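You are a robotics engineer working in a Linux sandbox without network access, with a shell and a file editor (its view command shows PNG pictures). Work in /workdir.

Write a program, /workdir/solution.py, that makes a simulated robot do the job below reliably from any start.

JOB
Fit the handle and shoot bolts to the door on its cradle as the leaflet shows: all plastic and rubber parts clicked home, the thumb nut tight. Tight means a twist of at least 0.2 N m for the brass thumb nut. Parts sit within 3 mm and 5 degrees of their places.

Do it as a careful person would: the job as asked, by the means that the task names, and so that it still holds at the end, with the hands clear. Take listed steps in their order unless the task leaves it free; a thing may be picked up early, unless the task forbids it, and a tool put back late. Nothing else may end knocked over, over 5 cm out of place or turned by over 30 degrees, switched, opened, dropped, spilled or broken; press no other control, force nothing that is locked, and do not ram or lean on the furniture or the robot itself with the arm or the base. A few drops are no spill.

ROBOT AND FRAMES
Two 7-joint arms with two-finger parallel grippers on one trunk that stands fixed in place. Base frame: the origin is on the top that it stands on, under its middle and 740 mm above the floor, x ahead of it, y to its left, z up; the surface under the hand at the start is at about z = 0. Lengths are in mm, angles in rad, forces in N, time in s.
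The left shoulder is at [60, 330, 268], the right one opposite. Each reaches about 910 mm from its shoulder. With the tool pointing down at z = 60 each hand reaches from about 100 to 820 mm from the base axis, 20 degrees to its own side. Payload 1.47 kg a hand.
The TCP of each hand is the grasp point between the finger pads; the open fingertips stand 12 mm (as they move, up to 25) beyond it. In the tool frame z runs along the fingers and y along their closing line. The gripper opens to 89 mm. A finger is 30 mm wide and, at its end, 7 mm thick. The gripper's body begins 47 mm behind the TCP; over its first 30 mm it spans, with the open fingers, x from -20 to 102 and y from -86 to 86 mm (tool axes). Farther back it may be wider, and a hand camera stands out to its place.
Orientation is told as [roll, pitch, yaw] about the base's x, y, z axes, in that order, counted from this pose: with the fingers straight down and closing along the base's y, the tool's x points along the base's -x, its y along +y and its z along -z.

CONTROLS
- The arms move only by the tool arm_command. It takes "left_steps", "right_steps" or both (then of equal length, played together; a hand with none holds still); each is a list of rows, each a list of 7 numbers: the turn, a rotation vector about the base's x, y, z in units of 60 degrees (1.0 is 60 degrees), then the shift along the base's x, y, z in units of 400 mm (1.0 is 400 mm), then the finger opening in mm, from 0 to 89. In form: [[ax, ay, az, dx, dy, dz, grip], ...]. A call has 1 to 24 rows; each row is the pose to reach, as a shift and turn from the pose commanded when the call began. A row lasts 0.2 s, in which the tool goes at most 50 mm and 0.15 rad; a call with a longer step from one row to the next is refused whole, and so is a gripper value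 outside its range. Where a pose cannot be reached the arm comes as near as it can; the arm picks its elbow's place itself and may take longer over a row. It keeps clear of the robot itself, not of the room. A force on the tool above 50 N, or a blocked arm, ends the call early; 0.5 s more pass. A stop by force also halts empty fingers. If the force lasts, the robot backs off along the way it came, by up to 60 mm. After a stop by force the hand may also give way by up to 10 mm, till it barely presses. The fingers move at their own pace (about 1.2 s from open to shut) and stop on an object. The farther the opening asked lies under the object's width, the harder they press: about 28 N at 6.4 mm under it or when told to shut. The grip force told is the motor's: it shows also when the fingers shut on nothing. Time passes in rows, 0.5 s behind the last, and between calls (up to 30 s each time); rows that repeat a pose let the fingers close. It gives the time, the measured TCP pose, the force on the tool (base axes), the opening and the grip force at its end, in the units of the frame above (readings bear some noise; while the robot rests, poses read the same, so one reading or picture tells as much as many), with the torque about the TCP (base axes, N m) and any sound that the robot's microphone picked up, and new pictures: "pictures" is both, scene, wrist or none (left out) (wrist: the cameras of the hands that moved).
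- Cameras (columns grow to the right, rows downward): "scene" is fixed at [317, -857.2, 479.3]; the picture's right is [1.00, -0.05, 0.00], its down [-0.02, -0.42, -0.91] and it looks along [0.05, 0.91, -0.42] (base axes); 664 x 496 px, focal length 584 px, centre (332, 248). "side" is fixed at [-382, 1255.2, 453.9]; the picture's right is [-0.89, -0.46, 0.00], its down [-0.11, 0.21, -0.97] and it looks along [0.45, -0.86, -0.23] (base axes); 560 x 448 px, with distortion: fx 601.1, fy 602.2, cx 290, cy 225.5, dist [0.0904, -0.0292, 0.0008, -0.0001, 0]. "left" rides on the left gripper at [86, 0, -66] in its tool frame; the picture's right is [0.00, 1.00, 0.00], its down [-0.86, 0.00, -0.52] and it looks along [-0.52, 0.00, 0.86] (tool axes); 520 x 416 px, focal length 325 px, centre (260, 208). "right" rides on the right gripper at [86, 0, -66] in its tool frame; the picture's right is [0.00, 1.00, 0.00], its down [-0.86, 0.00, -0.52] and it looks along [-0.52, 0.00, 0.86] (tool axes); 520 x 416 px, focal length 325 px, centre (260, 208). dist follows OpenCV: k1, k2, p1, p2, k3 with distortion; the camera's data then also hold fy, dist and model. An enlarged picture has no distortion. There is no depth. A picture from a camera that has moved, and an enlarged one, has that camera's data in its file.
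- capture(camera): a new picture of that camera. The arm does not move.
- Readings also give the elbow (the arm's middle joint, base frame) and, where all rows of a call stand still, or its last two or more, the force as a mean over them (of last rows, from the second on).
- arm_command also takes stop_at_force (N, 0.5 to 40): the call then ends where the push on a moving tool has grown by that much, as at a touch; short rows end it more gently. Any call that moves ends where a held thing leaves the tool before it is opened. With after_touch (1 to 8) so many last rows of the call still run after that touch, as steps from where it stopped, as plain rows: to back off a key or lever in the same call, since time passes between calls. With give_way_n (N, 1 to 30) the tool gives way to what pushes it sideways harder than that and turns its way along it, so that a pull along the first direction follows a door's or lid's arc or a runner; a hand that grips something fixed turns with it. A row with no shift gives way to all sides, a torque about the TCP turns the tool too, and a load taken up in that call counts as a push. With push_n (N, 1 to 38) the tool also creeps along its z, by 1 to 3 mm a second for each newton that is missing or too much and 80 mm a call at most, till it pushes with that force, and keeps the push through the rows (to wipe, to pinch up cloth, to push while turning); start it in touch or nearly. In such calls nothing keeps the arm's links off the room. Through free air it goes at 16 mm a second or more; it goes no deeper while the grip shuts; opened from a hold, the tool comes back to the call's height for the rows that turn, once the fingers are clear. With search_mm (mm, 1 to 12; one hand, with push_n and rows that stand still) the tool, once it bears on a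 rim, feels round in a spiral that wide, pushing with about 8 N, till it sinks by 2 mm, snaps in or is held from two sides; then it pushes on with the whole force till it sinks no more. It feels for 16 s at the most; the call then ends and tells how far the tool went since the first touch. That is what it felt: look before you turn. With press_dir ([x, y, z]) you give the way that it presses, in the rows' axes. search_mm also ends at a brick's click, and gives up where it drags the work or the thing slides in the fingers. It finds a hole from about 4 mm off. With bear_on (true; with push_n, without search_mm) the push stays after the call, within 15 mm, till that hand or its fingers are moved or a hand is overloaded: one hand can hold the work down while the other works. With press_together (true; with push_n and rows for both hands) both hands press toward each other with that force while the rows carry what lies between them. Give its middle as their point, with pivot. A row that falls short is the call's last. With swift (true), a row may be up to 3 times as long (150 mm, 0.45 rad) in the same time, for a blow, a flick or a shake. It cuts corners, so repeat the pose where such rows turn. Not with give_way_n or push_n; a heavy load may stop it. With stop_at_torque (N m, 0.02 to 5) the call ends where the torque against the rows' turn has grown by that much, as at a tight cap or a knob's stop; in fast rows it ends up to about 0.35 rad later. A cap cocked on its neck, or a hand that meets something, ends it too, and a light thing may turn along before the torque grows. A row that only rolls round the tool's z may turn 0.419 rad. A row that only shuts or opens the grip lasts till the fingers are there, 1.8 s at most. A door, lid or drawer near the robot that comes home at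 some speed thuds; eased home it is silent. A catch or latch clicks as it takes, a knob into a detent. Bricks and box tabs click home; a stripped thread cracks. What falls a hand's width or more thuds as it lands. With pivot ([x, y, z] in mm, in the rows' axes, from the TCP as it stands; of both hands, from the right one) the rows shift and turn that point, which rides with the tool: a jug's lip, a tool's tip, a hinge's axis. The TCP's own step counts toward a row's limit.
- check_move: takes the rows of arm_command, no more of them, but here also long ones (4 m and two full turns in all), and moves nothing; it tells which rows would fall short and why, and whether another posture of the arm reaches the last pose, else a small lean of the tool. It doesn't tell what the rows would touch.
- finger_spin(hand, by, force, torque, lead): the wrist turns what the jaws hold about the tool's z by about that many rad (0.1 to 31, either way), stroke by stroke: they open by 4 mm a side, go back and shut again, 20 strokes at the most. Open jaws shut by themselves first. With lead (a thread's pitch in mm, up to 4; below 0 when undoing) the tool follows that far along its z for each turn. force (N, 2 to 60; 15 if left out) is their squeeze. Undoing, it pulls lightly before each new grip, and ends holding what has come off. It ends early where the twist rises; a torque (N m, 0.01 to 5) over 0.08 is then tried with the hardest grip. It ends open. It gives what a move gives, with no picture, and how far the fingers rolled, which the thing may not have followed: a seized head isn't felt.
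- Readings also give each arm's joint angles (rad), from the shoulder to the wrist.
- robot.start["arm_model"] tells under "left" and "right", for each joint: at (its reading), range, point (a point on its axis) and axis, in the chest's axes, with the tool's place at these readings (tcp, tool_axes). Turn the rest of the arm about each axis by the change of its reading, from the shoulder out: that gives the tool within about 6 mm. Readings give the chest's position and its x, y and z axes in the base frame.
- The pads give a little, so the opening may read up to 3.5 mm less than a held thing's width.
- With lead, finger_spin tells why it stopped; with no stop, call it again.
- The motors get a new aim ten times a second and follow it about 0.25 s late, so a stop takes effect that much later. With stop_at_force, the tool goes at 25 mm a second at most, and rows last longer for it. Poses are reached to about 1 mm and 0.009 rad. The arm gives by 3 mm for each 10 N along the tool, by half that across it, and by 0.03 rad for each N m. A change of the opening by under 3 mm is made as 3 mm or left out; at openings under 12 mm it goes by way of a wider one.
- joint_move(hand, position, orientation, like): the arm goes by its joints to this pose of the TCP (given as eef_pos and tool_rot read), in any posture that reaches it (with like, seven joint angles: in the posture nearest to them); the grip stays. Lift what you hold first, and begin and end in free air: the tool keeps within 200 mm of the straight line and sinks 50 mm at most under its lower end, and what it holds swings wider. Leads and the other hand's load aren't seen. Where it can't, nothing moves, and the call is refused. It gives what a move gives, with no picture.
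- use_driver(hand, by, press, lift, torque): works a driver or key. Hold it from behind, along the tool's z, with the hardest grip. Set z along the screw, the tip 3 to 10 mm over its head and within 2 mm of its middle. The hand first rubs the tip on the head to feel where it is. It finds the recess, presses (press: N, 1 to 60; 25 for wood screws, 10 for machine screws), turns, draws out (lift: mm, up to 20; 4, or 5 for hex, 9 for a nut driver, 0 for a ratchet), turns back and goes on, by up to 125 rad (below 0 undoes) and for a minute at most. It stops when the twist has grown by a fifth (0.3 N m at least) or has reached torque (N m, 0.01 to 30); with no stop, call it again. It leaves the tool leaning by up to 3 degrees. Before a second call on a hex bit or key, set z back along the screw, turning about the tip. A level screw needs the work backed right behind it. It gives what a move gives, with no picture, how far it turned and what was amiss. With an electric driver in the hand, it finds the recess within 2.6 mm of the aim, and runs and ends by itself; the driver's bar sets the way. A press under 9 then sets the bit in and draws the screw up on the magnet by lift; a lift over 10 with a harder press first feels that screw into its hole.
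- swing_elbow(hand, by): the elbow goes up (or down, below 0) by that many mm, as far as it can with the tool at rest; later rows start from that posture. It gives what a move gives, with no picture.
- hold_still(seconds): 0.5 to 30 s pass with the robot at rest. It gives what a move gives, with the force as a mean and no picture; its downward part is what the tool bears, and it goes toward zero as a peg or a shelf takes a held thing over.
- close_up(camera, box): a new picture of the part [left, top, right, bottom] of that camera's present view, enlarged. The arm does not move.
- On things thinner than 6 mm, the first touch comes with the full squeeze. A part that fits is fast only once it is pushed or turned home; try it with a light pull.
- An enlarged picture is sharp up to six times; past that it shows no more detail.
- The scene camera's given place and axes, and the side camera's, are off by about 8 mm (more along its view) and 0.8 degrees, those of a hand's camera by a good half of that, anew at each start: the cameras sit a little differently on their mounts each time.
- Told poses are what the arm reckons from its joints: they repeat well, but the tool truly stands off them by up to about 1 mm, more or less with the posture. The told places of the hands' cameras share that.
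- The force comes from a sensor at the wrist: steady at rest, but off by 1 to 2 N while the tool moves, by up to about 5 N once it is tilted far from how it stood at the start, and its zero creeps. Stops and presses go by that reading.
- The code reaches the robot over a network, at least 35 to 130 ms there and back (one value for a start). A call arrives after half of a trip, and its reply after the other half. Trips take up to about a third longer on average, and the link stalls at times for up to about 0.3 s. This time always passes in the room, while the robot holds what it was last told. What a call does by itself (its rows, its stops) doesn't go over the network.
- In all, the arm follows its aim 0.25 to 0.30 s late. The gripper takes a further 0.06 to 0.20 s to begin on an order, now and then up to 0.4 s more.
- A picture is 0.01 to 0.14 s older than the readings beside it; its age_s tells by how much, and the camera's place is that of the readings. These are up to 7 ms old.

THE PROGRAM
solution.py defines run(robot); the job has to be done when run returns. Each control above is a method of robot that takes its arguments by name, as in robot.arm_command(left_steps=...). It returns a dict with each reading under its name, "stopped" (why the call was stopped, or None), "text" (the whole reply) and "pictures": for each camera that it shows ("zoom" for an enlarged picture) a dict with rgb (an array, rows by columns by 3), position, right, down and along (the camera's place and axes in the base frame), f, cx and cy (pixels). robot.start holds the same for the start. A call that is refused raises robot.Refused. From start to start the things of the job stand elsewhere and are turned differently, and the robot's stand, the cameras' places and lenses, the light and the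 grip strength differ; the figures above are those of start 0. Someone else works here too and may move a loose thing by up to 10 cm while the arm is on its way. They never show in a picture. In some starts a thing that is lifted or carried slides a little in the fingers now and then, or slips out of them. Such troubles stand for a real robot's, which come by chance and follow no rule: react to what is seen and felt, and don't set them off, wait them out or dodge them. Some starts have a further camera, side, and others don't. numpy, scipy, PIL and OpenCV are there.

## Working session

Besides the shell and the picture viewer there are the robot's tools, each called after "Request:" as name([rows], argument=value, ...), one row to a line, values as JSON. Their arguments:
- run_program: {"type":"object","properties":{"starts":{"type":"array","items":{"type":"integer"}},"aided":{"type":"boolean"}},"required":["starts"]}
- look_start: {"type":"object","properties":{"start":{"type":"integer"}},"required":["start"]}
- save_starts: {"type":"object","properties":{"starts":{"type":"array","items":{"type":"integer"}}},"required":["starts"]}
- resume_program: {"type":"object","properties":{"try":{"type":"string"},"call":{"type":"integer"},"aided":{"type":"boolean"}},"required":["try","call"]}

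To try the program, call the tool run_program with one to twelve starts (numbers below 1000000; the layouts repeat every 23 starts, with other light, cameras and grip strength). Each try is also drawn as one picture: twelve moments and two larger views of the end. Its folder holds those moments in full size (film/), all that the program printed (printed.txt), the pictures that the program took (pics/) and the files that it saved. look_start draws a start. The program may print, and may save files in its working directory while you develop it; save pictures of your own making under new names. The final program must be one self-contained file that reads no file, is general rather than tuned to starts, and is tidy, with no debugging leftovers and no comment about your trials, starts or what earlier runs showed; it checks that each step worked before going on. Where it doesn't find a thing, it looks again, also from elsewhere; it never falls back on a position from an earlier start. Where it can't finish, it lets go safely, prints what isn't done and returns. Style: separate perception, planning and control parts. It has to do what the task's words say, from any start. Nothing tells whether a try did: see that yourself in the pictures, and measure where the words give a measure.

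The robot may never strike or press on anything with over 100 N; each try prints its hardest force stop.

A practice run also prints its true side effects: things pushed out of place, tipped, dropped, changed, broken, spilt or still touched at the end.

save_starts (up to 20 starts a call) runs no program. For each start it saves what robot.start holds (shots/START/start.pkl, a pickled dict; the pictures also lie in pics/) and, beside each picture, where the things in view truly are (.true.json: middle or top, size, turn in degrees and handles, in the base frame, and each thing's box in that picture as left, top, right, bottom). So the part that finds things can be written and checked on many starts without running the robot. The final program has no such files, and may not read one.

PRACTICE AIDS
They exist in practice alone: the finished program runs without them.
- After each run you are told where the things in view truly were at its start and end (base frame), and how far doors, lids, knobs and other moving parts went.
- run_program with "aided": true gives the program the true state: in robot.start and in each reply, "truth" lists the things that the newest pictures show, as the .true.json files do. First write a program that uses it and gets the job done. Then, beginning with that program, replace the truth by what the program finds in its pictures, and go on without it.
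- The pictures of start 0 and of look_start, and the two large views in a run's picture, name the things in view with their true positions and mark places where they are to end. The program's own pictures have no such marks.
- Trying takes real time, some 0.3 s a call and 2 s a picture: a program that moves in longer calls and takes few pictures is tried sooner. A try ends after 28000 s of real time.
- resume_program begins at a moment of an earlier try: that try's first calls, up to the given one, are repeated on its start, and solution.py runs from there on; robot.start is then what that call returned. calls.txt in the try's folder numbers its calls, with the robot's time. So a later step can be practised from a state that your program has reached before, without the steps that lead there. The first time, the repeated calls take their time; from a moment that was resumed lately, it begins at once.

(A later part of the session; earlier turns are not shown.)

```bash
cd /workdir && python dev/v.py 30 5 225 500 1 | cut -c1-260 | head -120
```

```text
  > fit Fit([560.7 11.7 -0.1 y-119.6 t0.2] s0.78 n168) f074 share (1.00) misfit 1.5
230 == inspect handle@[560.7 11.7 -0.1 y-119.6 t0.2]
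  > pose_from_one Fit([560.3 11.5 -0.0 y-119.4 t0.1] s0.81 n370) f075 share (0.80) misfit 0.6
  < journey (3.53 Grip(r [558.7 8.7 79.2 y-119.4 t170.1] w8/24 room51.8 hold[-1.0, 0.0, 54.1]) Grip(r [258.5 -376.8 93.7 y-89.6 t170.0] w8/17 room45.6 hold[-1.0, -0.0, 54.1] -> [258.5 -373.4 14.5 y-89.6 t0.0])) 0.1s
  > fit Fit([560.9 11.2 -0.0 y-119.1 t0.2] s0.80 n320) f076 share (0.99) misfit 1.1
  > pose_in_hand Fit([258.1 -372.8 48.4 y-89.5 t0.2] s0.74 n263) f077 share (0.67) misfit 0.5
  > fit Fit([274.6 -374.1 -0.0 y0.5 t0.0] s0.70 n299) f078
  seat shift [1.15 0.26 0.  ]
#155 t249.1 arm_c {saf: 3} r 260.8,-377.3,98.5 -0.002,-0.177,1.578 F-0.1,-0.1,0.1 g8.0/28 STOP 4 (right hand): F
#156 t250.6 arm_c {'push_n': 6, 'give_way_n': 1.5} r 261.0,-377.6,98.3 0.0,-0.177,1.578 F-2.0,0.3,5.3 g8.0/28
#158 t252.4 arm_c {saf: 3} r 261.3,-377.3,98.5 0.0,-0.177,1.578 F-0.4,-0.2,0.2 g8.0/28 STOP 2 (right hand): F
#159 t253.9 arm_c {'push_n': 6, 'give_way_n': 1.5} r 260.9,-377.1,98.4 -0.004,-0.174,1.578 F0.1,-1.8,2.4 g8.0/28
#161 t255.7 arm_c {saf: 3} r 260.6,-377.3,98.5 0.0,-0.178,1.578 F0.3,0.2,-1.4 g8.0/28 STOP 2 (right hand): F
#162 t257.2 arm_c {'push_n': 6, 'give_way_n': 1.5} r 260.7,-377.2,98.4 -0.004,-0.174,1.578 F0.8,-1.8,2.2 g8.0/27
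#164 t258.9 arm_c {saf: 3} r 260.0,-376.5,98.6 0.0,-0.173,1.58 F0.2,-0.2,-0.9 g8.0/28 STOP 2 (right hand): F
259   < lower False 0.0s
  > pose_in_hand Fit([257.9 -371.5 48.3 y-89.4 t0.3] s0.77 n261) f079 share (0.66) misfit 0.9
  > fit Fit([274.5 -373.7 -0.0 y0.5 t0.0] s0.71 n294) f080
  seat shift [1.   0.61 0.  ]
#172 t266.1 arm_c {saf: 3} r 260.0,-375.9,98.8 0.002,-0.169,1.58 F0.1,-0.6,-1.1 g8.0/29 STOP 4 (right hand): F
#173 t267.5 arm_c {'push_n': 6, 'give_way_n': 1.5} r 260.2,-376.7,98.2 0.0,-0.167,1.578 F-0.8,-1.9,3.9 g8.0/28
#175 t269.3 arm_c {saf: 3} r 260.5,-377.2,98.2 0.002,-0.174,1.578 F-0.4,-0.7,1.0 g8.0/28 STOP 2 (right hand): F
#176 t270.8 arm_c {'push_n': 6, 'give_way_n': 1.5} r 260.8,-377.1,98.0 0.004,-0.173,1.578 F-1.7,-1.2,4.8 g8.0/28
#178 t272.6 arm_c {saf: 3} r 260.4,-377.1,98.1 0.004,-0.174,1.578 F-0.1,0.1,-1.6 g8.0/28 STOP 2 (right hand): F
#179 t274.1 arm_c {'push_n': 6, 'give_way_n': 1.5} r 260.7,-377.1,98.0 0.002,-0.174,1.578 F0.6,-2.0,2.3 g8.0/28
#181 t275.9 arm_c {saf: 3} r 260.4,-377.0,98.3 0.007,-0.178,1.578 F-0.1,-0.4,-1.1 g8.0/28 STOP 2 (right hand): F
276   < lower False 0.0s
  > pose_in_hand Fit([258.6 -372.5 48.3 y-89.5 t0.4] s0.74 n263) f081 share (0.65) misfit 0.1
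  > fit Fit([274.6 -373.8 -0.0 y0.5 t0.0] s0.68 n298) f082
  seat shift [1.15 0.51 0.  ]
#188 t282.3 arm_c {saf: 3} r 260.4,-379.0,98.3 0.0,-0.18,1.569 F-0.3,0.1,-1.5 g8.0/27 STOP 4 (right hand): F
#189 t283.7 arm_c {'push_n': 6, 'give_way_n': 1.5} r 259.3,-378.0,96.0 0.001,-0.177,1.571 F0.3,0.0,-1.3 g8.0/28
#191 t285.8 arm_c {saf: 3} r 259.7,-378.3,91.7 0.001,-0.175,1.571 F0.1,0.1,-1.5 g8.0/28 STOP 2 (right hand): F
  > fit Fit([259.5 -373.3 12.0 y-89.6 t0.2] s0.81 n321) f083 share (0.86) misfit 0.6
288 == inspect handle@[259.5 -373.3 12.0 y-89.6 t0.2]
  > pose_from_one Fit([258.5 -374.0 12.0 y-89.5 t0.2] s0.72 n268) f084 share (0.94) misfit 1.3
  > pose_from_two Fit([258.5 -374.2 12.7 y-89.4 t0.4] s0.73 n588) f085 f086 share (0.94 0.78) misfit 0.9
  > fit Fit([273.5 -374.6 0.0 y0.4 t0.0] s0.66 n618) f087 f088
  seat shift [ 0.04 -0.31  0.  ]
293 done: put the handle into its nest
293 == clear_cradle
  scan 1.7s: bolt 0.76 [262,-113,19] t0; bolt 0.74 [263,-67,19] t0; crank 0.76 [63,-102,8] t0; guide 0.74 [57,-493,7] t90; guide 0.80 [118,-470,7] t90; guide 0.70 [49,-600,7] t90; guide 0.71 [32,-692,7] t90; clip 0.79 [451,-563,6] t0; clip 0.81 [428,-805,6] t0
  > find_door Fit([449.5 -348.1 0.2 y-1.0 t0.5] s0.84 n625) f089
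  > best_fit Fit([449.5 -348.1 0.2 y-1.0 t0.6] s0.84 n625) f090
307 == carry_door [449.5 -348.1 0.2 y-1.0 t0.6] [273.5 -374.3 52.0 y0.4 t0.0]
  > fit Fit([450.2 -349.7 -0.1 y-1.5 t0.6] s0.73 n264) f091
  > fit Fit([449.7 -348.3 0.1 y-0.9 t0.6] s0.82 n290) f092
  > fit Fit([274.4 -374.6 111.4 y0.6 t0.2] s0.56 n256) f093 f094
#227 t341.2 arm_c {saf: 8} l 274.4,-196.6,86.6 0.0,0.0,-3.138 F-0.9,0.3,-3.1 g2.0/24 r 275.5,-553.9,88.5 -0.009,-0.003,0.005 F1.6,-0.2,-1.9 g2.0/24 STOP 14 (right hand): F
#228 t342.3 arm_c {saf: 8} l 274.4,-197.0,85.2 0.002,-0.004,-3.138 F-0.9,0.1,-2.4 g2.0/25 r 275.2,-553.9,87.7 -0.005,-0.005,0.005 F1.4,0.2,-2.4 g2.0/25 STOP 2 (right hand): F
  > find_door Fit([271.7 -375.1 52.4 y0.3 t0.4] s0.81 n628) f095
  > best_fit Fit([271.7 -375.1 52.4 y0.3 t0.5] s0.81 n628) f096
355 done: lay the door on the cradle
355 == fit_parts bush (B[258.5 -373.7 58.0 y0.4 t0.0]) 
355 == inspect bush@[154.8 -133.0 12.8 y175.0 t89.8]
  > pose_from_one Fit([152.9 -128.3 19.8 y-89.0 t90.1] s0.20 n205) f097 share (0.50) misfit 28.1
  > pose_from_two Fit([152.8 -128.4 22.0 y-91.3 t93.0] s0.21 n422) f098 f099 share (0.49 0.07) misfit 28.6
  scan 0.5s: bolt 0.76 [262,-113,19] t0; bolt 0.74 [263,-67,19] t0; crank 0.76 [63,-102,8] t0; guide 0.74 [57,-493,7] t90; guide 0.80 [118,-470,7] t90; guide 0.70 [49,-600,7] t90; guide 0.71 [32,-692,7] t90; clip 0.79 [451,-563,6] t0; clip 0.81 [428,-805,6] t0
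363   < inspect False 1.8s
363 == inspect bush@[336.3 -377.3 24.8 y91.6 t90.2]
  > pose_from_one Fit([341.2 -385.7 22.1 y88.9 t52.9] s0.33 n202) f100 share (0.56) misfit 16.5
  > pose_from_two Fit([337.5 -368.7 28.4 y-89.9 t117.4] s0.40 n409) f101 f102 share (0.34 0.65) misfit 34.1
  scan 0.4s: bolt 0.76 [262,-113,19] t0; bolt 0.74 [263,-67,19] t0; crank 0.76 [63,-102,8] t0; guide 0.74 [57,-493,7] t90; guide 0.80 [118,-470,7] t90; guide 0.70 [49,-600,7] t90; guide 0.71 [32,-692,7] t90; clip 0.79 [451,-563,6] t0; clip 0.81 [428,-805,6] t0
371   < inspect False 1.7s
371 == inspect bush@[270.7 -529.8 81.8 y-114.2 t90.4]
  > pose_from_one Fit([274.1 -518.3 82.8 y-178.9 t90.1] s0.22 n211) f103 share (0.17) misfit 23.2
  > pose_from_two Fit([273.5 -526.9 78.0 y0.5 t67.8] s0.24 n406) f104 f105 share (0.14 0.57) misfit 27.6
  scan 0.5s: bolt 0.76 [262,-113,19] t0; bolt 0.74 [263,-67,19] t0; crank 0.76 [63,-102,8] t0; guide 0.74 [57,-493,7] t90; guide 0.80 [118,-470,7] t90; guide 0.70 [49,-600,7] t90; guide 0.71 [32,-692,7] t90; clip 0.79 [451,-563,6] t0; clip 0.81 [428,-805,6] t0
379   < inspect False 1.9s
379 == inspect bush@[237.1 -193.5 80.1 y-179.6 t52.9]
  > pose_from_one Fit([224.1 -203.0 80.1 y-176.9 t53.0] s0.27 n203) f106 share (0.21) misfit 16.4
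  > pose_from_two Fit([222.6 -188.4 68.4 y177.8 t94.3] s0.34 n285) f107 f108 share (0.18 0.50) misfit 27.3
  scan 0.5s: bolt 0.76 [262,-113,19] t0; bolt 0.74 [263,-67,19] t0; crank 0.76 [63,-102,8] t0; guide 0.74 [57,-493,7] t90; guide 0.80 [118,-470,7] t90; guide 0.70 [49,-600,7] t90; guide 0.71 [32,-692,7] t90; clip 0.79 [451,-563,6] t0; clip 0.81 [428,-805,6] t0
389   < inspect False 1.8s
389 == inspect bush@[345.9 -208.5 64.8 y90.2 t90.0]
  > pose_from_one Fit([350.2 -209.3 69.8 y178.9 t90.4] s0.32 n201) f109 share (0.22) misfit 25.5
  > pose_from_two Fit([344.5 -206.7 71.7 y89.7 t86.8] s0.30 n349) f110 f111 share (0.46 0.39) misfit 7.8
  scan 0.4s: bolt 0.76 [262,-113,19] t0; bolt 0.74 [263,-67,19] t0; crank 0.76 [63,-102,8] t0; guide 0.74 [57,-493,7] t90; guide 0.80 [118,-470,7] t90; guide 0.70 [49,-600,7] t90; guide 0.71 [32,-692,7] t90; clip 0.79 [451,-563,6] t0; clip 0.81 [428,-805,6] t0
395   < inspect False 1.6s
395 == inspect bush@[176.5 -112.3 19.8 y-1.0 t90.3]
  > pose_from_one Fit([178.5 -111.5 33.8 y178.4 t90.0] s0.24 n222) f112 share (0.30) misfit 39.0
  > pose_from_two Fit([187.7 -111.6 26.9 y-0.5 t97.0] s0.32 n444) f113 f114 share (0.25 0.58) misfit 13.6
  scan 0.4s: bolt 0.76 [262,-113,19] t0; bolt 0.74 [263,-67,19] t0; crank 0.76 [63,-102,8] t0; guide 0.74 [57,-493,7] t90; guide 0.80 [118,-470,7] t90; guide 0.70 [49,-600,7] t90; guide 0.71 [32,-692,7] t90; clip 0.79 [451,-563,6] t0; clip 0.81 [428,-805,6] t0
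402   < inspect False 1.6s
402 == inspect bush@[269.3 -193.6 62.1 y-179.7 t52.6]
  > pose_from_one Fit([267.9 -187.6 66.8 y-180.0 t89.9] s0.30 n112) f115 share (0.15) misfit 13.9
  > pose_from_two Fit([270.8 -187.4 46.4 y0.4 t82.5] s0.53 n81) f116 f117 share (0.56 1.00) misfit 44.6
  < journey (inf None None) 0.3s
407 == make_room bush@[270.8 -187.4 46.4 y0.4 t82.5] (B[258.5 -373.7 58.0 y0.4 t0.0])
407 == inspect bush@[270.8 -187.4 46.4 y0.4 t82.5]
  > pose_from_one Fit([270.5 -188.0 46.4 y1.0 t82.4] s0.51 n45) f118 share (0.16) misfit 0.9
  > pose_from_two Fit([280.8 -190.9 62.6 y0.5 t73.1] s0.36 n356) f119 f120 share (0.33 0.10) misfit 20.8
  scan 0.5s: bolt 0.76 [262,-113,19] t0; bolt 0.74 [263,-67,19] t0; crank 0.76 [63,-102,8] t0; guide 0.74 [57,-493,7] t90; guide 0.80 [118,-470,7] t90; guide 0.70 [49,-600,7] t90; guide 0.71 [32,-692,7] t90; clip 0.79 [451,-563,6] t0; clip 0.81 [428,-805,6] t0
413   < inspect False 1.6s
413 == inspect bush@[243.8 -113.5 19.8 y-1.0 t90.3]
  > pose_from_one Fit([244.5 -114.1 19.8 y-1.3 t90.8] s0.47 n176) f121 share (0.62) misfit 1.0
  > pose_from_two Fit([246.0 -111.0 33.6 y178.9 t87.1] s0.25 n426) f122 f123 share (0.41 0.24) misfit 41.9
  scan 0.4s: bolt 0.76 [262,-113,19] t0; bolt 0.74 [263,-67,19] t0; crank 0.76 [63,-102,8] t0; guide 0.74 [57,-493,7] t90; guide 0.80 [118,-470,7] t90; guide 0.70 [49,-600,7] t90; guide 0.71 [32,-692,7] t90; clip 0.79 [451,-563,6] t0; clip 0.81 [428,-805,6] t0
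419   < inspect False 1.7s
419 == inspect bush@[499.7 -527.5 12.1 y179.7 t53.0]
  > pose_from_one Fit([503.5 -519.7 10.1 y-62.4 t53.0] s0.06 n232) f124 share (0.02) misfit 27.6
  > pose_from_two Fit([507.9 -519.8 12.7 y88.4 t67.6] s0.05 n433) f125 f126 share (0.05 0.01) misfit 27.0
  scan 0.4s: bolt 0.76 [262,-113,19] t0; bolt 0.74 [263,-67,19] t0; crank 0.76 [63,-102,8] t0; guide 0.74 [57,-493,7] t90; guide 0.80 [118,-470,7] t90; guide 0.70 [49,-600,7] t90; guide 0.71 [32,-692,7] t90; clip 0.79 [451,-563,6] t0; clip 0.81 [428,-805,6] t0
426   < inspect False 1.6s
426 == inspect bush@[344.1 -112.1 17.1 y-1.8 t53.4]
  > pose_from_one Fit([340.7 -93.6 31.1 y-79.7 t53.0] s0.27 n208) f127 share (0.04) misfit 34.5
  > pose_from_two Fit([352.4 -112.0 24.7 y179.0 t73.3] s0.27 n361) f128 f129 share (0.55 0.18) misfit 33.8
  scan 0.5s: bolt 0.76 [262,-113,19] t0; bolt 0.74 [263,-67,19] t0; crank 0.76 [63,-102,8] t0; guide 0.74 [57,-493,7] t90; guide 0.80 [118,-470,7] t90; guide 0.70 [49,-600,7] t90; guide 0.71 [32,-692,7] t90; clip 0.79 [451,-563,6] t0; clip 0.81 [428,-805,6] t0
434   < inspect False 1.7s
434 == inspect bush@[458.0 -11.2 12.8 y-80.8 t89.9]
  > pose_from_one Fit([457.9 -11.2 12.8 y-79.6 t90.0] s0.05 n210) f130 share (0.00) misfit 0.4
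  > pose_from_two Fit([463.8 -14.0 20.8 y104.5 t111.1] s0.05 n464) f131 f132 share (0.00 0.02) misfit 32.9
  scan 0.3s: bolt 0.76 [262,-113,19] t0; bolt 0.74 [263,-67,19] t0; crank 0.76 [63,-102,8] t0; guide 0.74 [57,-493,7] t90; guide 0.80 [118,-470,7] t90; guide 0.70 [49,-600,7] t90; guide 0.71 [32,-692,7] t90; clip 0.79 [451,-563,6] t0; clip 0.81 [428,-805,6] t0
440   < inspect False 1.6s
440 == inspect bush@[343.3 -541.9 64.8 y89.6 t90.1]
  > pose_from_one Fit([345.9 -547.7 66.8 y90.0 t90.2] s0.40 n154) f133 share (0.25) misfit 6.8
  > pose_from_two Fit([346.3 -547.6 66.2 y90.2 t93.0] s0.28 n355) f134 f135 share (0.16 0.32) misfit 6.9
  scan 0.5s: bolt 0.76 [262,-113,19] t0; bolt 0.74 [263,-67,19] t0; crank 0.76 [63,-102,8] t0; guide 0.74 [57,-493,7] t90; guide 0.80 [118,-470,7] t90; guide 0.70 [49,-600,7] t90; guide 0.71 [32,-692,7] t90; clip 0.79 [451,-563,6] t0; clip 0.81 [428,-805,6] t0
450   < inspect False 2.0s
450 == inspect bush@[323.3 -551.0 73.1 y14.3 t89.9]
```

```bash
cd /workdir && cat src/35_bench.py && python dev/v.py 30 5 450 500 1 | cut -c1-200 | head -30
```

```text
FLAT = (0.001, 0.001, 0.05, 6, 6, 0.5)
RESTING = (0.015, 0.015, 0.2, 3, 3, 0.2)
FREE = (0.3, 0.3, 0.3, 4, 4, 4)


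def tones(colours):
    """Redness, yellowness and lightness, on scales that don't depend on the exposure."""
    red, green, blue = np.moveaxis(np.log(colours + 5.0), -1, 0)
    return np.stack([red - green, green - blue, np.log(colours.mean(axis=-1) + 5)], axis=-1)


def outline_share(kind, T, view, others=None):
    """The share of a part's outline along which a view shows its colour inside and another outside."""
    points, tangents = edges_in_sight(kind.shape, T, view, others)
    step = unit(np.cross(tangents, points - view.eye)) * max(1.0, 2.3 * view.pixel_size(T[:3, 3]))
    body = kind.shape.solids.placed(T)
    ahead, behind = (body.hide(2 * (points + k * step) - view.eye, view.eye) for k in (1, -1))
    rim = ahead != behind
    if rim.sum() < 6:
        return 0.0
    inward = np.where(ahead[rim, None], step[rim], -step[rim])
    inside, outside = (tones(view.colours(points[rim] + k * inward)) for k in (1, -1))
    distinct = np.linalg.norm(inside - outside, axis=1) > 0.13
    inside[:, 2] -= outside[:, 2]
    return float(np.mean(distinct & np.all((inside > kind.colour.low) & (inside < kind.colour.high), axis=1)))


def blobs(kind, view, count):
    """Pixels where something of a part's size and colour stands out from its ground, the clearest first."""
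    cell = kind.radius / 6
    small, free = view.shrunk(min(view.pixel_size(view.on_level(view.size / 2, 10)[0]) / cell, 1.0))
    ground = cv2.medianBlur(np.clip(small, 0, 255).astype(np.uint8), 25)
    tone = tones(cv2.GaussianBlur(small, (0, 0), 1.6))
    tone[..., 2] -= tones(ground)[..., 2]
    fits = np.all((tone > np.subtract(kind.colour.low, 0.08)) & (tone < np.add(kind.colour.high, 0.08)), axis=2)
    tone[..., :2] -= tones(ground)[..., :2]
    response = np.maximum(tone @ kind.colour.contrast, 0).astype(np.float32) * fits
    response = (cv2.GaussianBlur(response, (0, 0), 2.0) - cv2.GaussianBlur(response, (0, 0), 6.0)) * free
    rows, columns = np.nonzero((response > 0.07) & (response == cv2.dilate(response, np.ones((9, 9)))))
    order = np.argsort(-response[rows, columns])[:count]
    return (np.c_[columns, rows][order] + 0.5) * view.size / small.shape[1::-1] - 0.5


def best_fit(shape, poses, views, slack, reaches, others=None):
    fits = [fit(shape, T, views, slack, reaches, others) for T in poses]
    return max(fits, key=lambda f: f.score * f.seen / (f.seen + 25), default=Fit(np.eye(4), 0.0, 0))


def likeliest(kind, poses, views, slack, reaches, others):
    """Of the fits of a part that begin at some poses, the one that edges, colour and room bear out best."""
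    def weight(found):
        share = np.mean([outline_share(kind, found.pose, view, others) for view in views])
        sunk = np.mean(others.clearance(apply(found.pose, kind.shape.points)) < -1.5)
        shown = found.seen / (found.seen + 2 * kind.radius * len(views))
        return found.score * (0.6 + share) * shown * max(1 - 5 * sunk, 0.6)

    return max((fit(kind.shape, T, views, slack, reaches, others) for T in poses), key=weight)


def find_flat(shape, views, centre, half_x, half_y, yaws, others=None, cell=3.0):
    """Looks in a region of the bench for a thing that stands flat."""
    poses = []
    for view in views:
        shifts = grid((0, 0, 0), half_x, half_y, cell)
        shifts = shifts[view.covers(shifts + centre, -100)]
        if len(shifts):
            poses += search(shape, [at(*centre, yaw) for yaw in yaws], view, shifts, cell, 2)
    return best_fit(shape, poses, views, FLAT, (2 * cell, cell, 1.5, 0.8), others)


def find_door(view, centre, half_x, half_y):
    """Looks for the door around a point, allowing for a camera that sits off its told place."""
    guesses = [at(*centre, yaw) for yaw in np.arange(-4, 5) * 0.05]
    poses = search(DOOR, guesses, view, grid((0, 0, 0), half_x, half_y, 4.0), 4.0, 2)
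    return best_fit(DOOR, poses, [view], (0.03, 0.03, 0.05, 8, 8, 15), (8, 5, 3, 1.5, 0.8))


def door_misfit(T, seat):
    """How far any point of the door is from its place, along any axis."""
    return np.abs(apply(T, DOOR.points) - apply(seat, DOOR.points)).max()


def guesses_at(kind, rests, view, pixel, ground):
    """Poses of a part whose middle shows at a pixel, for each way to lie on the ground."""
    step = min(0.26, 5 / kind.radius)
    placed = [(T, view.on_level(pixel, ground + apply(T, kind.middle)[2])[0]) for T in rests]
    return [shifted(spun, (x, y, ground)) for T, (x, y, _) in placed for spun in kind.spun(T, step)]


def merit(kind, T, views, others):
    """How well the views that show a place bear out a part there, by its edges and by its colour."""
    marks, others = [(0.0, 1e-3)], others.near(apply(T, kind.middle), kind.radius + 100)
    for view in views:
        if view.covers(apply(T, kind.middle)):
            poses = search(kind.shape, [T], view, grid((0, 0, 0), 7, 7, 1.0), 1.0, 1)
            found = best_fit(kind.shape, poses, [view], RESTING, (1.5,), others)
            share = outline_share(kind, found.pose, view, others)
            marks.append((found.score * share * min(found.seen / 70, 1), found.seen))
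    marks, weights = np.transpose(marks)
    return float(np.average(marks, weights=weights))


def pose_from_one(kind, hint, view, others):
    """The pose of a part that lies in a usual way near a hinted pose, from a close view."""
    cell, poses = max(kind.radius / 40, 0.7), [hint]
    pixel, shifts = view.project(apply(hint, kind.middle)), grid((0, 0, 0), 18 * cell, 18 * cell, cell)
    levels, counts = np.unique(others.level_under(apply(hint, kind.shape.points) + 8 * Z).round(), return_counts=True)
    for ground in levels[np.argsort(-counts)[:3]]:
        poses += search(kind.shape, guesses_at(kind, kind.rests, view, pixel, ground), view, shifts, cell, 3)
    return likeliest(kind, poses, [view], RESTING, (3, 1.5, 0.8, 0.4), others)


def pose_from_two(kind, hints, views, others):
    """The pose of a part that lies in any way near the first of some hinted poses, from two close views."""
    point, cell = apply(hints[0], kind.middle), max(kind.radius / 30, 0.7)
    tilts = np.radians({BOLT: (0, 6, 12, 20), WASHER: (0, 15, 30, 45)}.get(kind, np.arange(0, 181, 22.5)))
    rests = [kind.lying(tilt, azimuth) for tilt in tilts for azimuth in (
        np.arange(0, 2 * PI / kind.folds, 0.45 / max(np.sin(tilt), 0.05)) if kind.folds else [PI / 2])]
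    guesses = [shifted(T, point - apply(T, kind.middle))
               for rest in rests for T in kind.spun(rest, min(0.26, 7 / kind.radius))]
    poses = list(hints)
    for first, second in (views, views[::-1]):
        ray = unit(point - first.eye)
        along = (np.arange(-25, 26)[:, None, None] * cell * ray + grid((0, 0, 0), cell, cell, cell)).reshape(-1, 3)
        for T in search(kind.shape, guesses, first, grid((0, 0, 0), 12 * cell, 12 * cell, cell), cell, 6):
            poses += search(kind.shape, [T], second, along, cell, 1)
    return likeliest(kind, poses, views, FREE, (4 * cell, 2.5 * cell, 1.5 * cell, 0.5), others)


def pose_in_hand(kind, T, tool, view):
    """The pose of a held part that was gripped at T, but may have slid between the fingers.

    One view hardly tells how far off the part is, so a slide is taken to go down and out of the fingers.
    """
    closing, ray = tool[:3, 1], T[:3, 3] - view.eye
    ray = unit(ray - (ray @ closing) * closing)
    pads = pose(np.c_[np.cross(closing, ray), closing, ray], apply(tool, (0, 0, 18)))
    fall = unit(tool[:3, 2] - Z) @ pads[:3, :3]

    def slide(distance_seen):
        """The shift, in the axes of the pads, that shows as so long across the view."""
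        beyond = max(distance_seen * np.sign(fall[0]) - 1.3, 0)
        return np.array([distance_seen, 0, beyond * fall[2] / max(abs(fall[0]), 0.5)])

    def settle(guess, turning):
        found = fit(kind.shape, guess, [view], (0.015, turning, 0.015, 1.5, 1, 1.2), (2.5, 1.2, 0.5),
                    frame=pose(pads[:3, :3], (guess @ inverse(T) @ pads)[:3, 3]))
        shift = (inverse(pads) @ found.pose @ inverse(T) @ pads)[:3, 3]
        return found._replace(pose=shifted(found.pose, (slide(shift[0])[2] - shift[2]) * ray))

    def weight(found):
        way = distance(found.pose @ inverse(T) @ pads, pads)
        share = outline_share(kind, found.pose, view)
        return found.score * np.sqrt(found.seen) * (0.6 + share) / (1 + (way / 25) ** 2)

    firm = settle(T, 0.008)
    if firm.score > 0.55 and kind.misfit(firm.pose, T) < 1.8:
        return firm
    guesses = [pads @ pose(turn(a * Y), aside * Y) @ inverse(pads) @ T
               for a in np.arange(-8, 9) * 0.08 for aside in (-1.2, 0, 1.2)]
    shifts = np.array([slide(way) for way in np.arange(-14, 15) * 0.7]) @ pads[:3, :3].T
    slid = max((settle(guess, 0.1) for guess in [firm.pose] + search(kind.shape, guesses, view, shifts, 0.7, 5)),
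               key=weight)
    return slid if weight(slid) > 1.2 * weight(firm) else firm


def seat_as_seen(seat, anchor, views, others):
    """A seat, shifted to where the views show the thing that it belongs to."""
    found = fit(anchor.shape, anchor.pose, views, (0.002, 0.002, 0.01 if anchor.kind is None else 0.03, 1.5, 1.5, 0.3),
                (3, 1.5, 0.8, 0.4), others)
    shift = (found.pose @ inverse(anchor.pose) @ seat - seat)[:3, 3] * (1, 1, 0)
    return shifted(seat, shift) if found.score > 0.25 and found.seen > 20 and np.linalg.norm(shift) < 5 else seat


class Thing:
    """A shape at a pose. A part has a kind, and is loose till it is fitted."""

    def __init__(self, shape, T, kind=None, score=1.0):
        self.shape, self.pose, self.kind, self.score = shape, T, kind, score
        self.loose = kind is not None
        self.views = []  # close views that show the part where it is now
        self.failures = 0

    @property
    def middle(self):
        return apply(self.pose, self.kind.middle if self.kind else (0, 0, 0))

    @property
    def solids(self):
        return self.shape.solids.placed(self.pose)


def lies_over(thing, part):
    """Whether a part lies on the cradle or in the door, as the thing may be, or close to where the door is held."""
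    return bool(np.all(np.abs(apply(inverse(thing.pose), part.middle)[:2]) < (76, 196)))


class Bench:
    """What is known of the things on the bench."""

    def __init__(self):
        self.things, self.dismissed = [], []
        self.door = self.cradle = self.board = None
        self.foreign = robot_room() + unexplored_room()

    def add(self, *arguments):
        self.things.append(Thing(*arguments))
        return self.things[-1]

    def fitted(self, kind):
        return [t for t in self.things if t.kind is kind and not t.loose]

    def sightings(self, kind):
        """The loose parts of a kind that may be there, the surest first."""
        return sorted((t for t in self.things if t.kind is kind and t.loose), key=lambda t: -t.score)

    def loose(self, kinds=KINDS):
        """The surest sightings, as many of each kind as are still to be fitted."""
        return [t for kind in kinds for t in self.sightings(kind)[:kind.count - len(self.fitted(kind))]]

    def solids(self, without=(), loose=True):
        things = [t for t in self.things if not t.loose] + (self.loose() if loose else [])
        return Solids(body for t in things if t not in without for body in t.solids.bodies) + self.foreign

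    def in_work_place(self, points):
        """Which points lie on this job's stretch of the bench, clear of the things that aren't part of it."""
        offsets = points[:, 1] - self.cradle.pose[1, 3]
        clear = self.foreign.clearance(points * (1, 1, 0) + 10 * Z) > 4
        return clear & (offsets > -610) & (offsets < 520) & (points[:, 0] > -40)

    def dismiss(self, part):
        self.things.remove(part)
        self.dismissed.append(part)

    def _rivals(self, kind, middle):
        """The sightings that can't be true if a part of this kind has its middle there."""
        return [t for t in self.things if t.kind and (t.kind is kind or max(kind.radius, t.kind.radius) < 35)
                and np.linalg.norm(t.middle - middle) < 0.6 * min(kind.radius + t.kind.radius, 50)]

    def drop_doubles(self, part):
        doubles = [t for t in self._rivals(part.kind, part.middle) if t.loose and t is not part and t.score < 0.5]
        doubles += [t for t in self.sightings(part.kind) if t is not part and np.linalg.norm(t.middle - part.middle) < 8]
        self.things = [t for t in self.things if t not in doubles]

    def _on_mark(self, point):
        """Whether a label or a hole lies there that can pass for a part."""
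        marks = [apply(self.cradle.pose, (59, y, 0)) for y in range(-24, 25, 12)]
        marks += [apply(self.door.pose, (SPINDLE_X, 0, 0))]
        marks += [apply(self.board.pose, (30, 54, 0))] if self.board else []
        return any(np.linalg.norm((mark - point)[:2]) < 13 for mark in marks)

    def note(self, kind, T, views, others):
        """Takes a sighting of a part, unless something surer is known to be there."""
        middle = apply(T, kind.middle)
        usual = abs(T[2, 2] - kind.rests[0][2, 2]) < 0.2
        doubts = sum(t.kind is kind and np.linalg.norm(t.middle - middle) < 15 for t in self.dismissed)
        score = merit(kind, T, views, others) * (1.0 if usual else 0.75) * 0.5 ** (doubts + self._on_mark(middle))
        rivals = self._rivals(kind, middle)
        if score > 0.17 and all(t.loose and t.score < score for t in rivals):
            self.things = [t for t in self.things if t not in rivals]
            self.add(kind.shape, T, kind, score)

    def find_fixtures(self, views):
        """Finds the things that stand still around the cradle."""
        x, y, _ = self.cradle.pose[:3, 3]
        self.foreign = robot_room() + next_bench_room().placed(at(y=y))
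        square, others = (-0.05, 0, 0.05), self.solids()
        for centre, half_y in (((570, y - 40, 0), 200), ((540, y + 800, 0), 250)):
            found = find_flat(LEAFLET, views, centre, 90, half_y, np.arange(-3, 4) * 0.04, cell=4.0)
            if found.score > 0.3:
                self.foreign += LEAFLET.solids.placed(found.pose)
            else:
                self.foreign += LEAFLET.solids.placed(at(530, centre[1]))
        found = find_flat(OTHER_KIT, views, (x + 30, y + 600, 0), 120, 170, square)
        if found.score > 0.35:
            self.foreign += other_kit_room().placed(found.pose)
        found = find_flat(BOARD, views, (x + 20, y - 320, 0), 100, 120, square, others)
        if found.score > 0.3:
            self.board = self.add(BOARD, found.pose)
        found = find_flat(RACK, views, (330, y + 310, 0), 230, 120, np.arange(-12, 13) * 0.05, others)
        if found.score > 0.3:
            self.add(RACK, found.pose)

    def _blob_poses(self, kind, view, fixed):
        """Poses of a small part that may explain the spots of its colour in a view."""
        raised, tried = fixed.placed(at(z=6)), 0
        for pixel in blobs(kind, view, 60):
            point = raised.first_hit(view.on_level(pixel, 6), view.eye)
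            known = [t for t in self.things if t.kind and t.score > 0.55
                     and np.linalg.norm(view.project(t.middle) - pixel) * view.pixel_size(t.middle) < 11]
            if known or not self.in_work_place(point)[0] or tried >= kind.count + 7:
                continue
            tried, cell = tried + 1, max(view.pixel_size(point[0]), 0.9)
            near = fixed.near(point[0], 110)
            guesses = guesses_at(kind, kind.rests, view, pixel, near.level_under(point[0]))
            poses = search(kind.shape, guesses, view, grid((0, 0, 0), kind.radius / 2, kind.radius / 2, cell), cell, 3)
            yield best_fit(kind.shape, poses, [view], RESTING, (2.5, 1.2), near)

    def _edge_poses(self, kind, view, fixed, levels, rests):
        """Poses of a part that match the edges anywhere in a view."""
        cell = float(np.clip(kind.radius / 10, 1.2, 3.0))
        corners = view.on_level(view.size * np.array([(0.5, 0.5), (0, 0), (1, 1)]), 0)
        half = min(np.linalg.norm(corners[1:] - corners[0], axis=1).max(), 450)
        coarse = grid(corners[0], half, half, 5 * cell)
        coarse = coarse[self.in_work_place(coarse)]
        ground = fixed.level_under(coarse + 90 * Z)
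        for level in levels:
            shifts = coarse[(np.abs(ground - level) < 13) & view.covers(coarse + level * Z, 5)] - corners[0]
            shifts = (shifts[:, None] + grid((0, 0, 0), 2 * cell, 2 * cell, cell)).reshape(-1, 3)
            guesses = [shifted(T, corners[0] + level * Z)
                       for rest in rests for T in kind.spun(rest, 2 * cell / kind.radius)]
            for T in search(kind.shape, guesses, view, shifts, cell, 2 * kind.count + 2) if len(shifts) else ():
                yield fit(kind.shape, T, [view], (0.02, 0.02, 0.1, 6, 6, 0.5), (2 * cell, cell, 1.2), fixed)

    def scan(self, views, kinds, thorough=False):
        """Notes the loose parts of these kinds that the views show."""
        fixed = self.solids(loose=False)
        for rack in [t for t in self.things if t.shape is RACK and BOLT in kinds]:
            for y in (-23, 23):
                poses = [rack.pose @ at(0, y, 17.1, yaw) @ at(-BOLT.middle[0]) for yaw in (0, PI)]
                self.note(BOLT, best_fit(BOLT.shape, poses, views, FLAT, (5, 3, 1.5, 0.8)).pose, views, fixed)
        for kind, view in itertools.product(kinds, views):
            wanting = len([t for t in self.loose([kind]) if t.score > 0.4]) + len(self.fitted(kind)) < kind.count
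            fits = [self._blob_poses(kind, view, fixed)] if kind in SMALL_KINDS else []
            if wanting and thorough:
                levels = (0, 17, CRADLE_TOP + 20) if kind is BOLT else (0, BOARD_TOP, CRADLE_TOP + 2)
                fits.append(self._edge_poses(kind, view, fixed, levels, kind.rests))
            elif wanting and not fits:
                fits.append(self._edge_poses(kind, view, fixed, (17 if kind is BOLT else 0,), kind.rests[:1]))
            for found in itertools.chain(*fits):
                if found.score > 0.3 and found.seen > 25:
                    self.note(kind, found.pose, views, fixed)


  > pose_from_two Fit([346.3 -547.6 66.2 y90.2 t93.0] s0.28 n355) f134 f135 share (0.16 0.32) misfit 6.9
  scan 0.5s: bolt 0.76 [262,-113,19] t0; bolt 0.74 [263,-67,19] t0; crank 0.76 [63,-102,8] t0; guide 0.74 [57,-493,7] t90; guide 0.80 [118,-470,7] t90; guide 0.70 [49,-600,7] t90; guide 0.71 [32,-692,
450   < inspect False 2.0s
450 == inspect bush@[323.3 -551.0 73.1 y14.3 t89.9]
  > pose_from_one Fit([327.8 -562.0 70.8 y1.2 t90.8] s0.55 n203) f136 share (0.21) misfit 15.4
  > pose_from_two Fit([325.7 -544.6 83.9 y0.2 t125.0] s0.33 n456) f137 f138 share (0.41 0.50) misfit 27.4
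  scan 0.5s: bolt 0.76 [262,-113,19] t0; bolt 0.74 [263,-67,19] t0; crank 0.76 [63,-102,8] t0; guide 0.74 [57,-493,7] t90; guide 0.80 [118,-470,7] t90; guide 0.70 [49,-600,7] t90; guide 0.71 [32,-692,
456   < inspect False 2.0s
456 == inspect bush@[134.4 -667.6 5.0 y0.0 t0.2]
  > pose_from_one Fit([134.0 -666.0 5.0 y-0.0 t0.1] s0.94 n161) f139 share (1.00) misfit 1.6
  < journey (2.05 Grip(r [126.1 -668.1 31.4 y15.0 t170.0] w26/42 room3.9 hold[0.0, -12.7, 1.2]) Grip(r [251.3 -369.7 86.8 y-29.6 t170.0] w26/35 room1.4 hold[-0.0, -12.7, 1.2] -> [258.5 -373.7 60.5 y-1
  > fit Fit([133.6 -665.5 5.1 y-75.0 t0.1] s0.95 n192) f140 share (1.00) misfit 0.7
  > pose_in_hand Fit([258.5 -373.8 127.6 y-119.6 t0.1] s0.70 n177) f141 share (0.87) misfit 0.6
  > fit Fit([258.5 -373.2 12.0 y-89.7 t0.0] s0.79 n138) f142 share (0.35) misfit 0.6
  seat shift [0.04 0.53 0.  ]
#369 t480.5 arm_c {saf: 3} r 251.8,-370.4,86.1 0.002,-0.176,2.623 F0.0,0.1,1.2 g26.0/28 STOP 11 (right hand): F
  > fit Fit([258.5 -373.5 59.7 y-119.5 t0.2] s0.73 n173) f143 share (0.86) misfit 0.4
  > fit Fit([258.3 -373.2 12.1 y-89.7 t0.0] s0.88 n112) f144 share (0.49) misfit 0.7
  seat shift [-0.24  0.59  0.  ]
483 == press bush@[258.5 -373.5 59.7 y-119.5 t0.2] B[258.3 -373.2 58.0 y0.4 t0.0]
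483   < touch (right [258.3 -373.2 91.4 y-75.0 t180.0]) 0.0s
#377 t491.6 arm_c {'push_n': 13, 'give_way_n': 2} r 259.4,-373.7,90.9 0.0,0.002,1.831 F-0.5,0.1,12.1 g15.2/1  {'heard': 'snap'}
494 done: click the bush home
494 == fit_parts crank (B[258.5 -373.7 66.0 y0.4 t0.0])
494 == inspect crank@[62.9 -102.4 0.0 y22.3 t0.1]
  > pose_from_one Fit([66.5 -101.0 0.0 y22.1 t0.3] s0.76 n417) f145 share (1.00) misfit 4.0
  < journey (10.42 Grip(r [70.5 -99.5 33.3 y-157.9 t169.7] w18/34 room5.7 hold[-0.3, 0.0, 8.0]) Grip(r [262.6 -373.7 99.8 y-179.6 t170.0] w18/27 room7.1 hold[-0.3, 0.0, 8.0] -> [258.5 -373.7 66.5 y0.4
```

```bash
cd /workdir && python dev/v.py 30 6 0 100 1 | grep "mount\|calibrate" | cut -c1-200; python dev/v.py 30 6 235 292 1 | cut -c1-200; echo ....; python dev/v.py 30 6 715 790 1 | cut -c1-200
```

```text
17 == calibrate right [442.8 21.9 -5.7 y1.2 t0.4]
30   mount [ 0.3   0.18 -0.21] [-1.44  3.01 -6.32] [444.8 22.8 0.0 y1.6 t0.0] spread 0.94
30   < calibrate [444.8 22.8 0.0 y1.6 t0.0] 1.8s
40 == calibrate left [444.8 22.8 0.0 y1.6 t0.0]
67   mount [ 0.13  0.01 -0.1 ] [0.82 0.29 4.01] [445.1 24.6 0.0 y1.4 t0.0] spread 0.37
67   < calibrate [445.1 24.6 0.0 y1.4 t0.0] 1.8s
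  > fit Fit([176.0 50.6 5.0 y-90.0 t0.2] s0.98 n27) f084 share (1.00) misfit 0.4
  > pose_in_hand Fit([260.8 27.1 126.5 y-180.0 t0.2] s0.71 n165) f085 share (0.76) misfit 0.9
  > fit Fit([260.1 26.8 12.0 y-90.1 t0.0] s0.62 n138) f086 share (0.42) misfit 0.2
  seat shift [-0.02 -0.08  0.  ]
#165 t251.5 arm_c {saf: 3} r 259.7,32.6,110.7 -0.002,-0.005,1.571 F0.2,0.2,0.0 g26.0/28 STOP 7 (right hand): F
#166 t253.0 arm_c {'push_n': 6, 'give_way_n': 1.5} r 260.0,32.7,109.9 0.002,0.002,1.571 F-0.3,-0.6,5.4 g25.5/28
#168 t254.8 arm_c {saf: 3} r 260.0,32.5,109.7 0.004,0.002,1.571 F-0.2,-0.4,0.2 g25.5/28 STOP 2 (right hand): F
#169 t258.2 arm_c {'push_n': 8, 'search_mm': 3} r 259.5,31.1,98.1 0.009,0.007,1.571 F0.2,-0.5,0.7 g25.5/28 STOP 4 (right hand): sank {'the right tool went since the first touch': [-1.0, -1.8, -11.5]}
#171 t260.1 arm_c {saf: 3} r 259.8,31.4,97.7 0.009,0.007,1.571 F-0.1,-0.7,0.3 g25.5/28 STOP 2 (right hand): F
#172 t267.7 arm_c {'push_n': 8, 'search_mm': 3} r 259.4,30.7,84.0 -0.005,0.004,1.562 F0.4,-0.2,2.5 g25.5/28 STOP 4 (right hand): sank {'the right tool went since the first touch': [-0.7, -1.0, -13.7]}
  > fit Fit([260.5 25.0 59.6 y-180.0 t0.2] s0.64 n175) f087 share (0.72) misfit 2.0
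  > fit Fit([260.7 27.2 12.0 y-90.1 t0.0] s0.65 n110) f088 share (0.66) misfit 0.7
  seat shift [0.63 0.23 0.  ]
271 == press bush@[260.5 25.0 59.6 y-180.0 t0.2] B[260.7 27.2 58.0 y-0.0 t0.0]
271   < touch (right [260.7 27.2 91.4 y-90.0 t180.0]) 0.0s
#180 t277.9 arm_c {'push_n': 13, 'give_way_n': 2} r 261.1,27.2,91.0 0.0,0.003,1.573 F0.4,-0.4,11.0 g14.8/1  {'heard': 'snap'}
280 done: click the bush home
280 == fit_parts crank (B[260.1 26.9 66.0 y-0.0 t0.0])
280 == inspect crank@[120.1 234.0 0.0 y130.3 t0.1]
....
#437 t715.8 arm_c {'push_n': 6, 'give_way_n': 1.5} r 290.8,26.4,108.1 -0.001,0.003,-0.263 F0.2,-0.9,5.7 g13.5/28
#439 t717.7 arm_c {saf: 3} r 291.0,26.7,108.4 -0.003,0.003,-0.265 F0.2,-0.2,1.4 g13.5/28 STOP 2 (right hand): F
#440 t734.9 arm_c {'push_n': 8, 'search_mm': 3} r 291.1,25.2,107.6 0.01,0.006,-0.269 F2.2,2.2,7.3 g13.5/28  {'the right tool went since the first touch': [-0.6, -1.7, -0.5]}
#442 t736.8 arm_c {saf: 3} r 290.6,24.5,108.0 0.0,0.002,-0.246 F0.7,0.0,0.8 g13.5/28 STOP 2 (right hand): F
#443 t743.2 arm_c {'push_n': 8, 'search_mm': 3} r 290.5,19.8,101.0 0.002,0.01,-0.244 F0.4,-0.3,1.5 g13.5/28 STOP 4 (right hand): sank {'the right tool went since the first touch': [-0.8, -4.4, -6.4]}
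  > fit Fit([278.8 25.2 75.7 y75.1 t0.1] s0.17 n152) f167 share (0.38) misfit 1.8
746 == inspect clip@[279.2 27.0 75.7 y75.1 t0.0]
  > pose_from_one Fit([279.0 22.2 75.7 y75.1 t0.1] s0.88 n104) f168 share (0.99) misfit 4.8
  > fit Fit([259.1 27.3 66.2 y-179.7 t0.1] s0.17 n200) f169 share (0.05) misfit 0.7
  seat shift [0. 0. 0.]
  < journey (5.85 Grip(r [289.1 12.2 103.2 y135.2 t169.9] w14/21 room1.5 hold[-0.0, -9.7, 2.3]) Grip(r [292.8 23.3 104.0 y165.0 t170.0] w14/23 room4.8 hold[0.0, -9.7, 2.3] -> [279.2 27.0 76.5 y75.0 t0
  > fit Fit([279.1 22.4 75.7 y45.1 t0.3] s0.91 n148) f170 share (1.00) misfit 0.2
#452 t753.3 arm_c {saf: 5} r 288.9,12.5,104.3 0.0,0.176,-0.78 F0.4,-0.3,0.9 g22.8/0 STOP 12 (right hand): F
#453 t754.2 arm_c  r 289.0,12.5,104.4 0.002,0.176,-0.787 F0.6,0.6,0.8 g22.8/0 STOP 1 (right hand): the force on the tool passed its limit at 50 N (the readings are from after the stop)
756 == recover right
756 the fingers did not shut on the clip as they should
756 == inspect clip@[279.0 22.2 75.7 y75.1 t0.1]
  > pose_from_one Fit([279.8 23.7 74.0 y-0.0 t0.4] s0.81 n97) f171 share (1.00) misfit 2.4
  > pose_from_two Fit([279.4 24.2 75.7 y-0.0 t0.5] s0.83 n249) f172 f173 share (1.00 1.00) misfit 1.9
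  > fit Fit([259.4 24.8 66.2 y179.2 t0.1] s0.60 n464) f174 f175 share (0.82 0.92) misfit 2.6
  seat shift [ 0.23 -2.44  0.  ]
762 == press clip@[279.4 24.2 75.7 y-0.0 t0.5] B[279.4 24.6 74.0 y-0.0 t0.0]
762   < touch (right [282.2 27.4 110.6 y45.0 t180.0]) 0.1s
#464 t769.5 arm_c {'push_n': 13, 'give_way_n': 2} r 283.0,29.1,110.5 0.003,0.003,-2.361 F0.0,-1.1,12.6 g0.0/22 
#465 t771.4 arm_c {'push_n': 25, 'give_way_n': 2} r 282.9,29.3,108.9 0.004,-0.002,-2.36 F-0.1,-1.6,24.5 g0.0/22  {'heard': 'snap'}
773 done: click the clips home
773 == fit_parts guide (B[238.6 96.2 70.2 y-0.0 t0.0] B[238.6 166.2 70.2 y-0.0 t0.0] B[278.5 -43.8 70.2 y-0.0 t0.0] B[278.5 
773 == inspect guide@[225.3 -451.8 7.0 y109.8 t90.0]
  > pose_from_one Fit([226.6 -451.5 7.0 y110.4 t90.2] s0.74 n243) f176 share (0.70) misfit 1.6
  < journey (17.11 Grip(r [219.4 -454.2 29.2 y-159.6 t162.2] w38/54 room1.6 hold[-0.0, 1.3, 15.2]) Grip(r [448.0 -59.3 30.2 y90.0 t162.0] w38/47 room2.7 hold[0.0, 1.3, 15.2] -> [448.0 -66.9 8.0 y-0.0 
  > fit Fit([226.3 -451.5 7.0 y110.2 t90.6] s0.76 n250) f177 share (0.93) misfit 0.4
```

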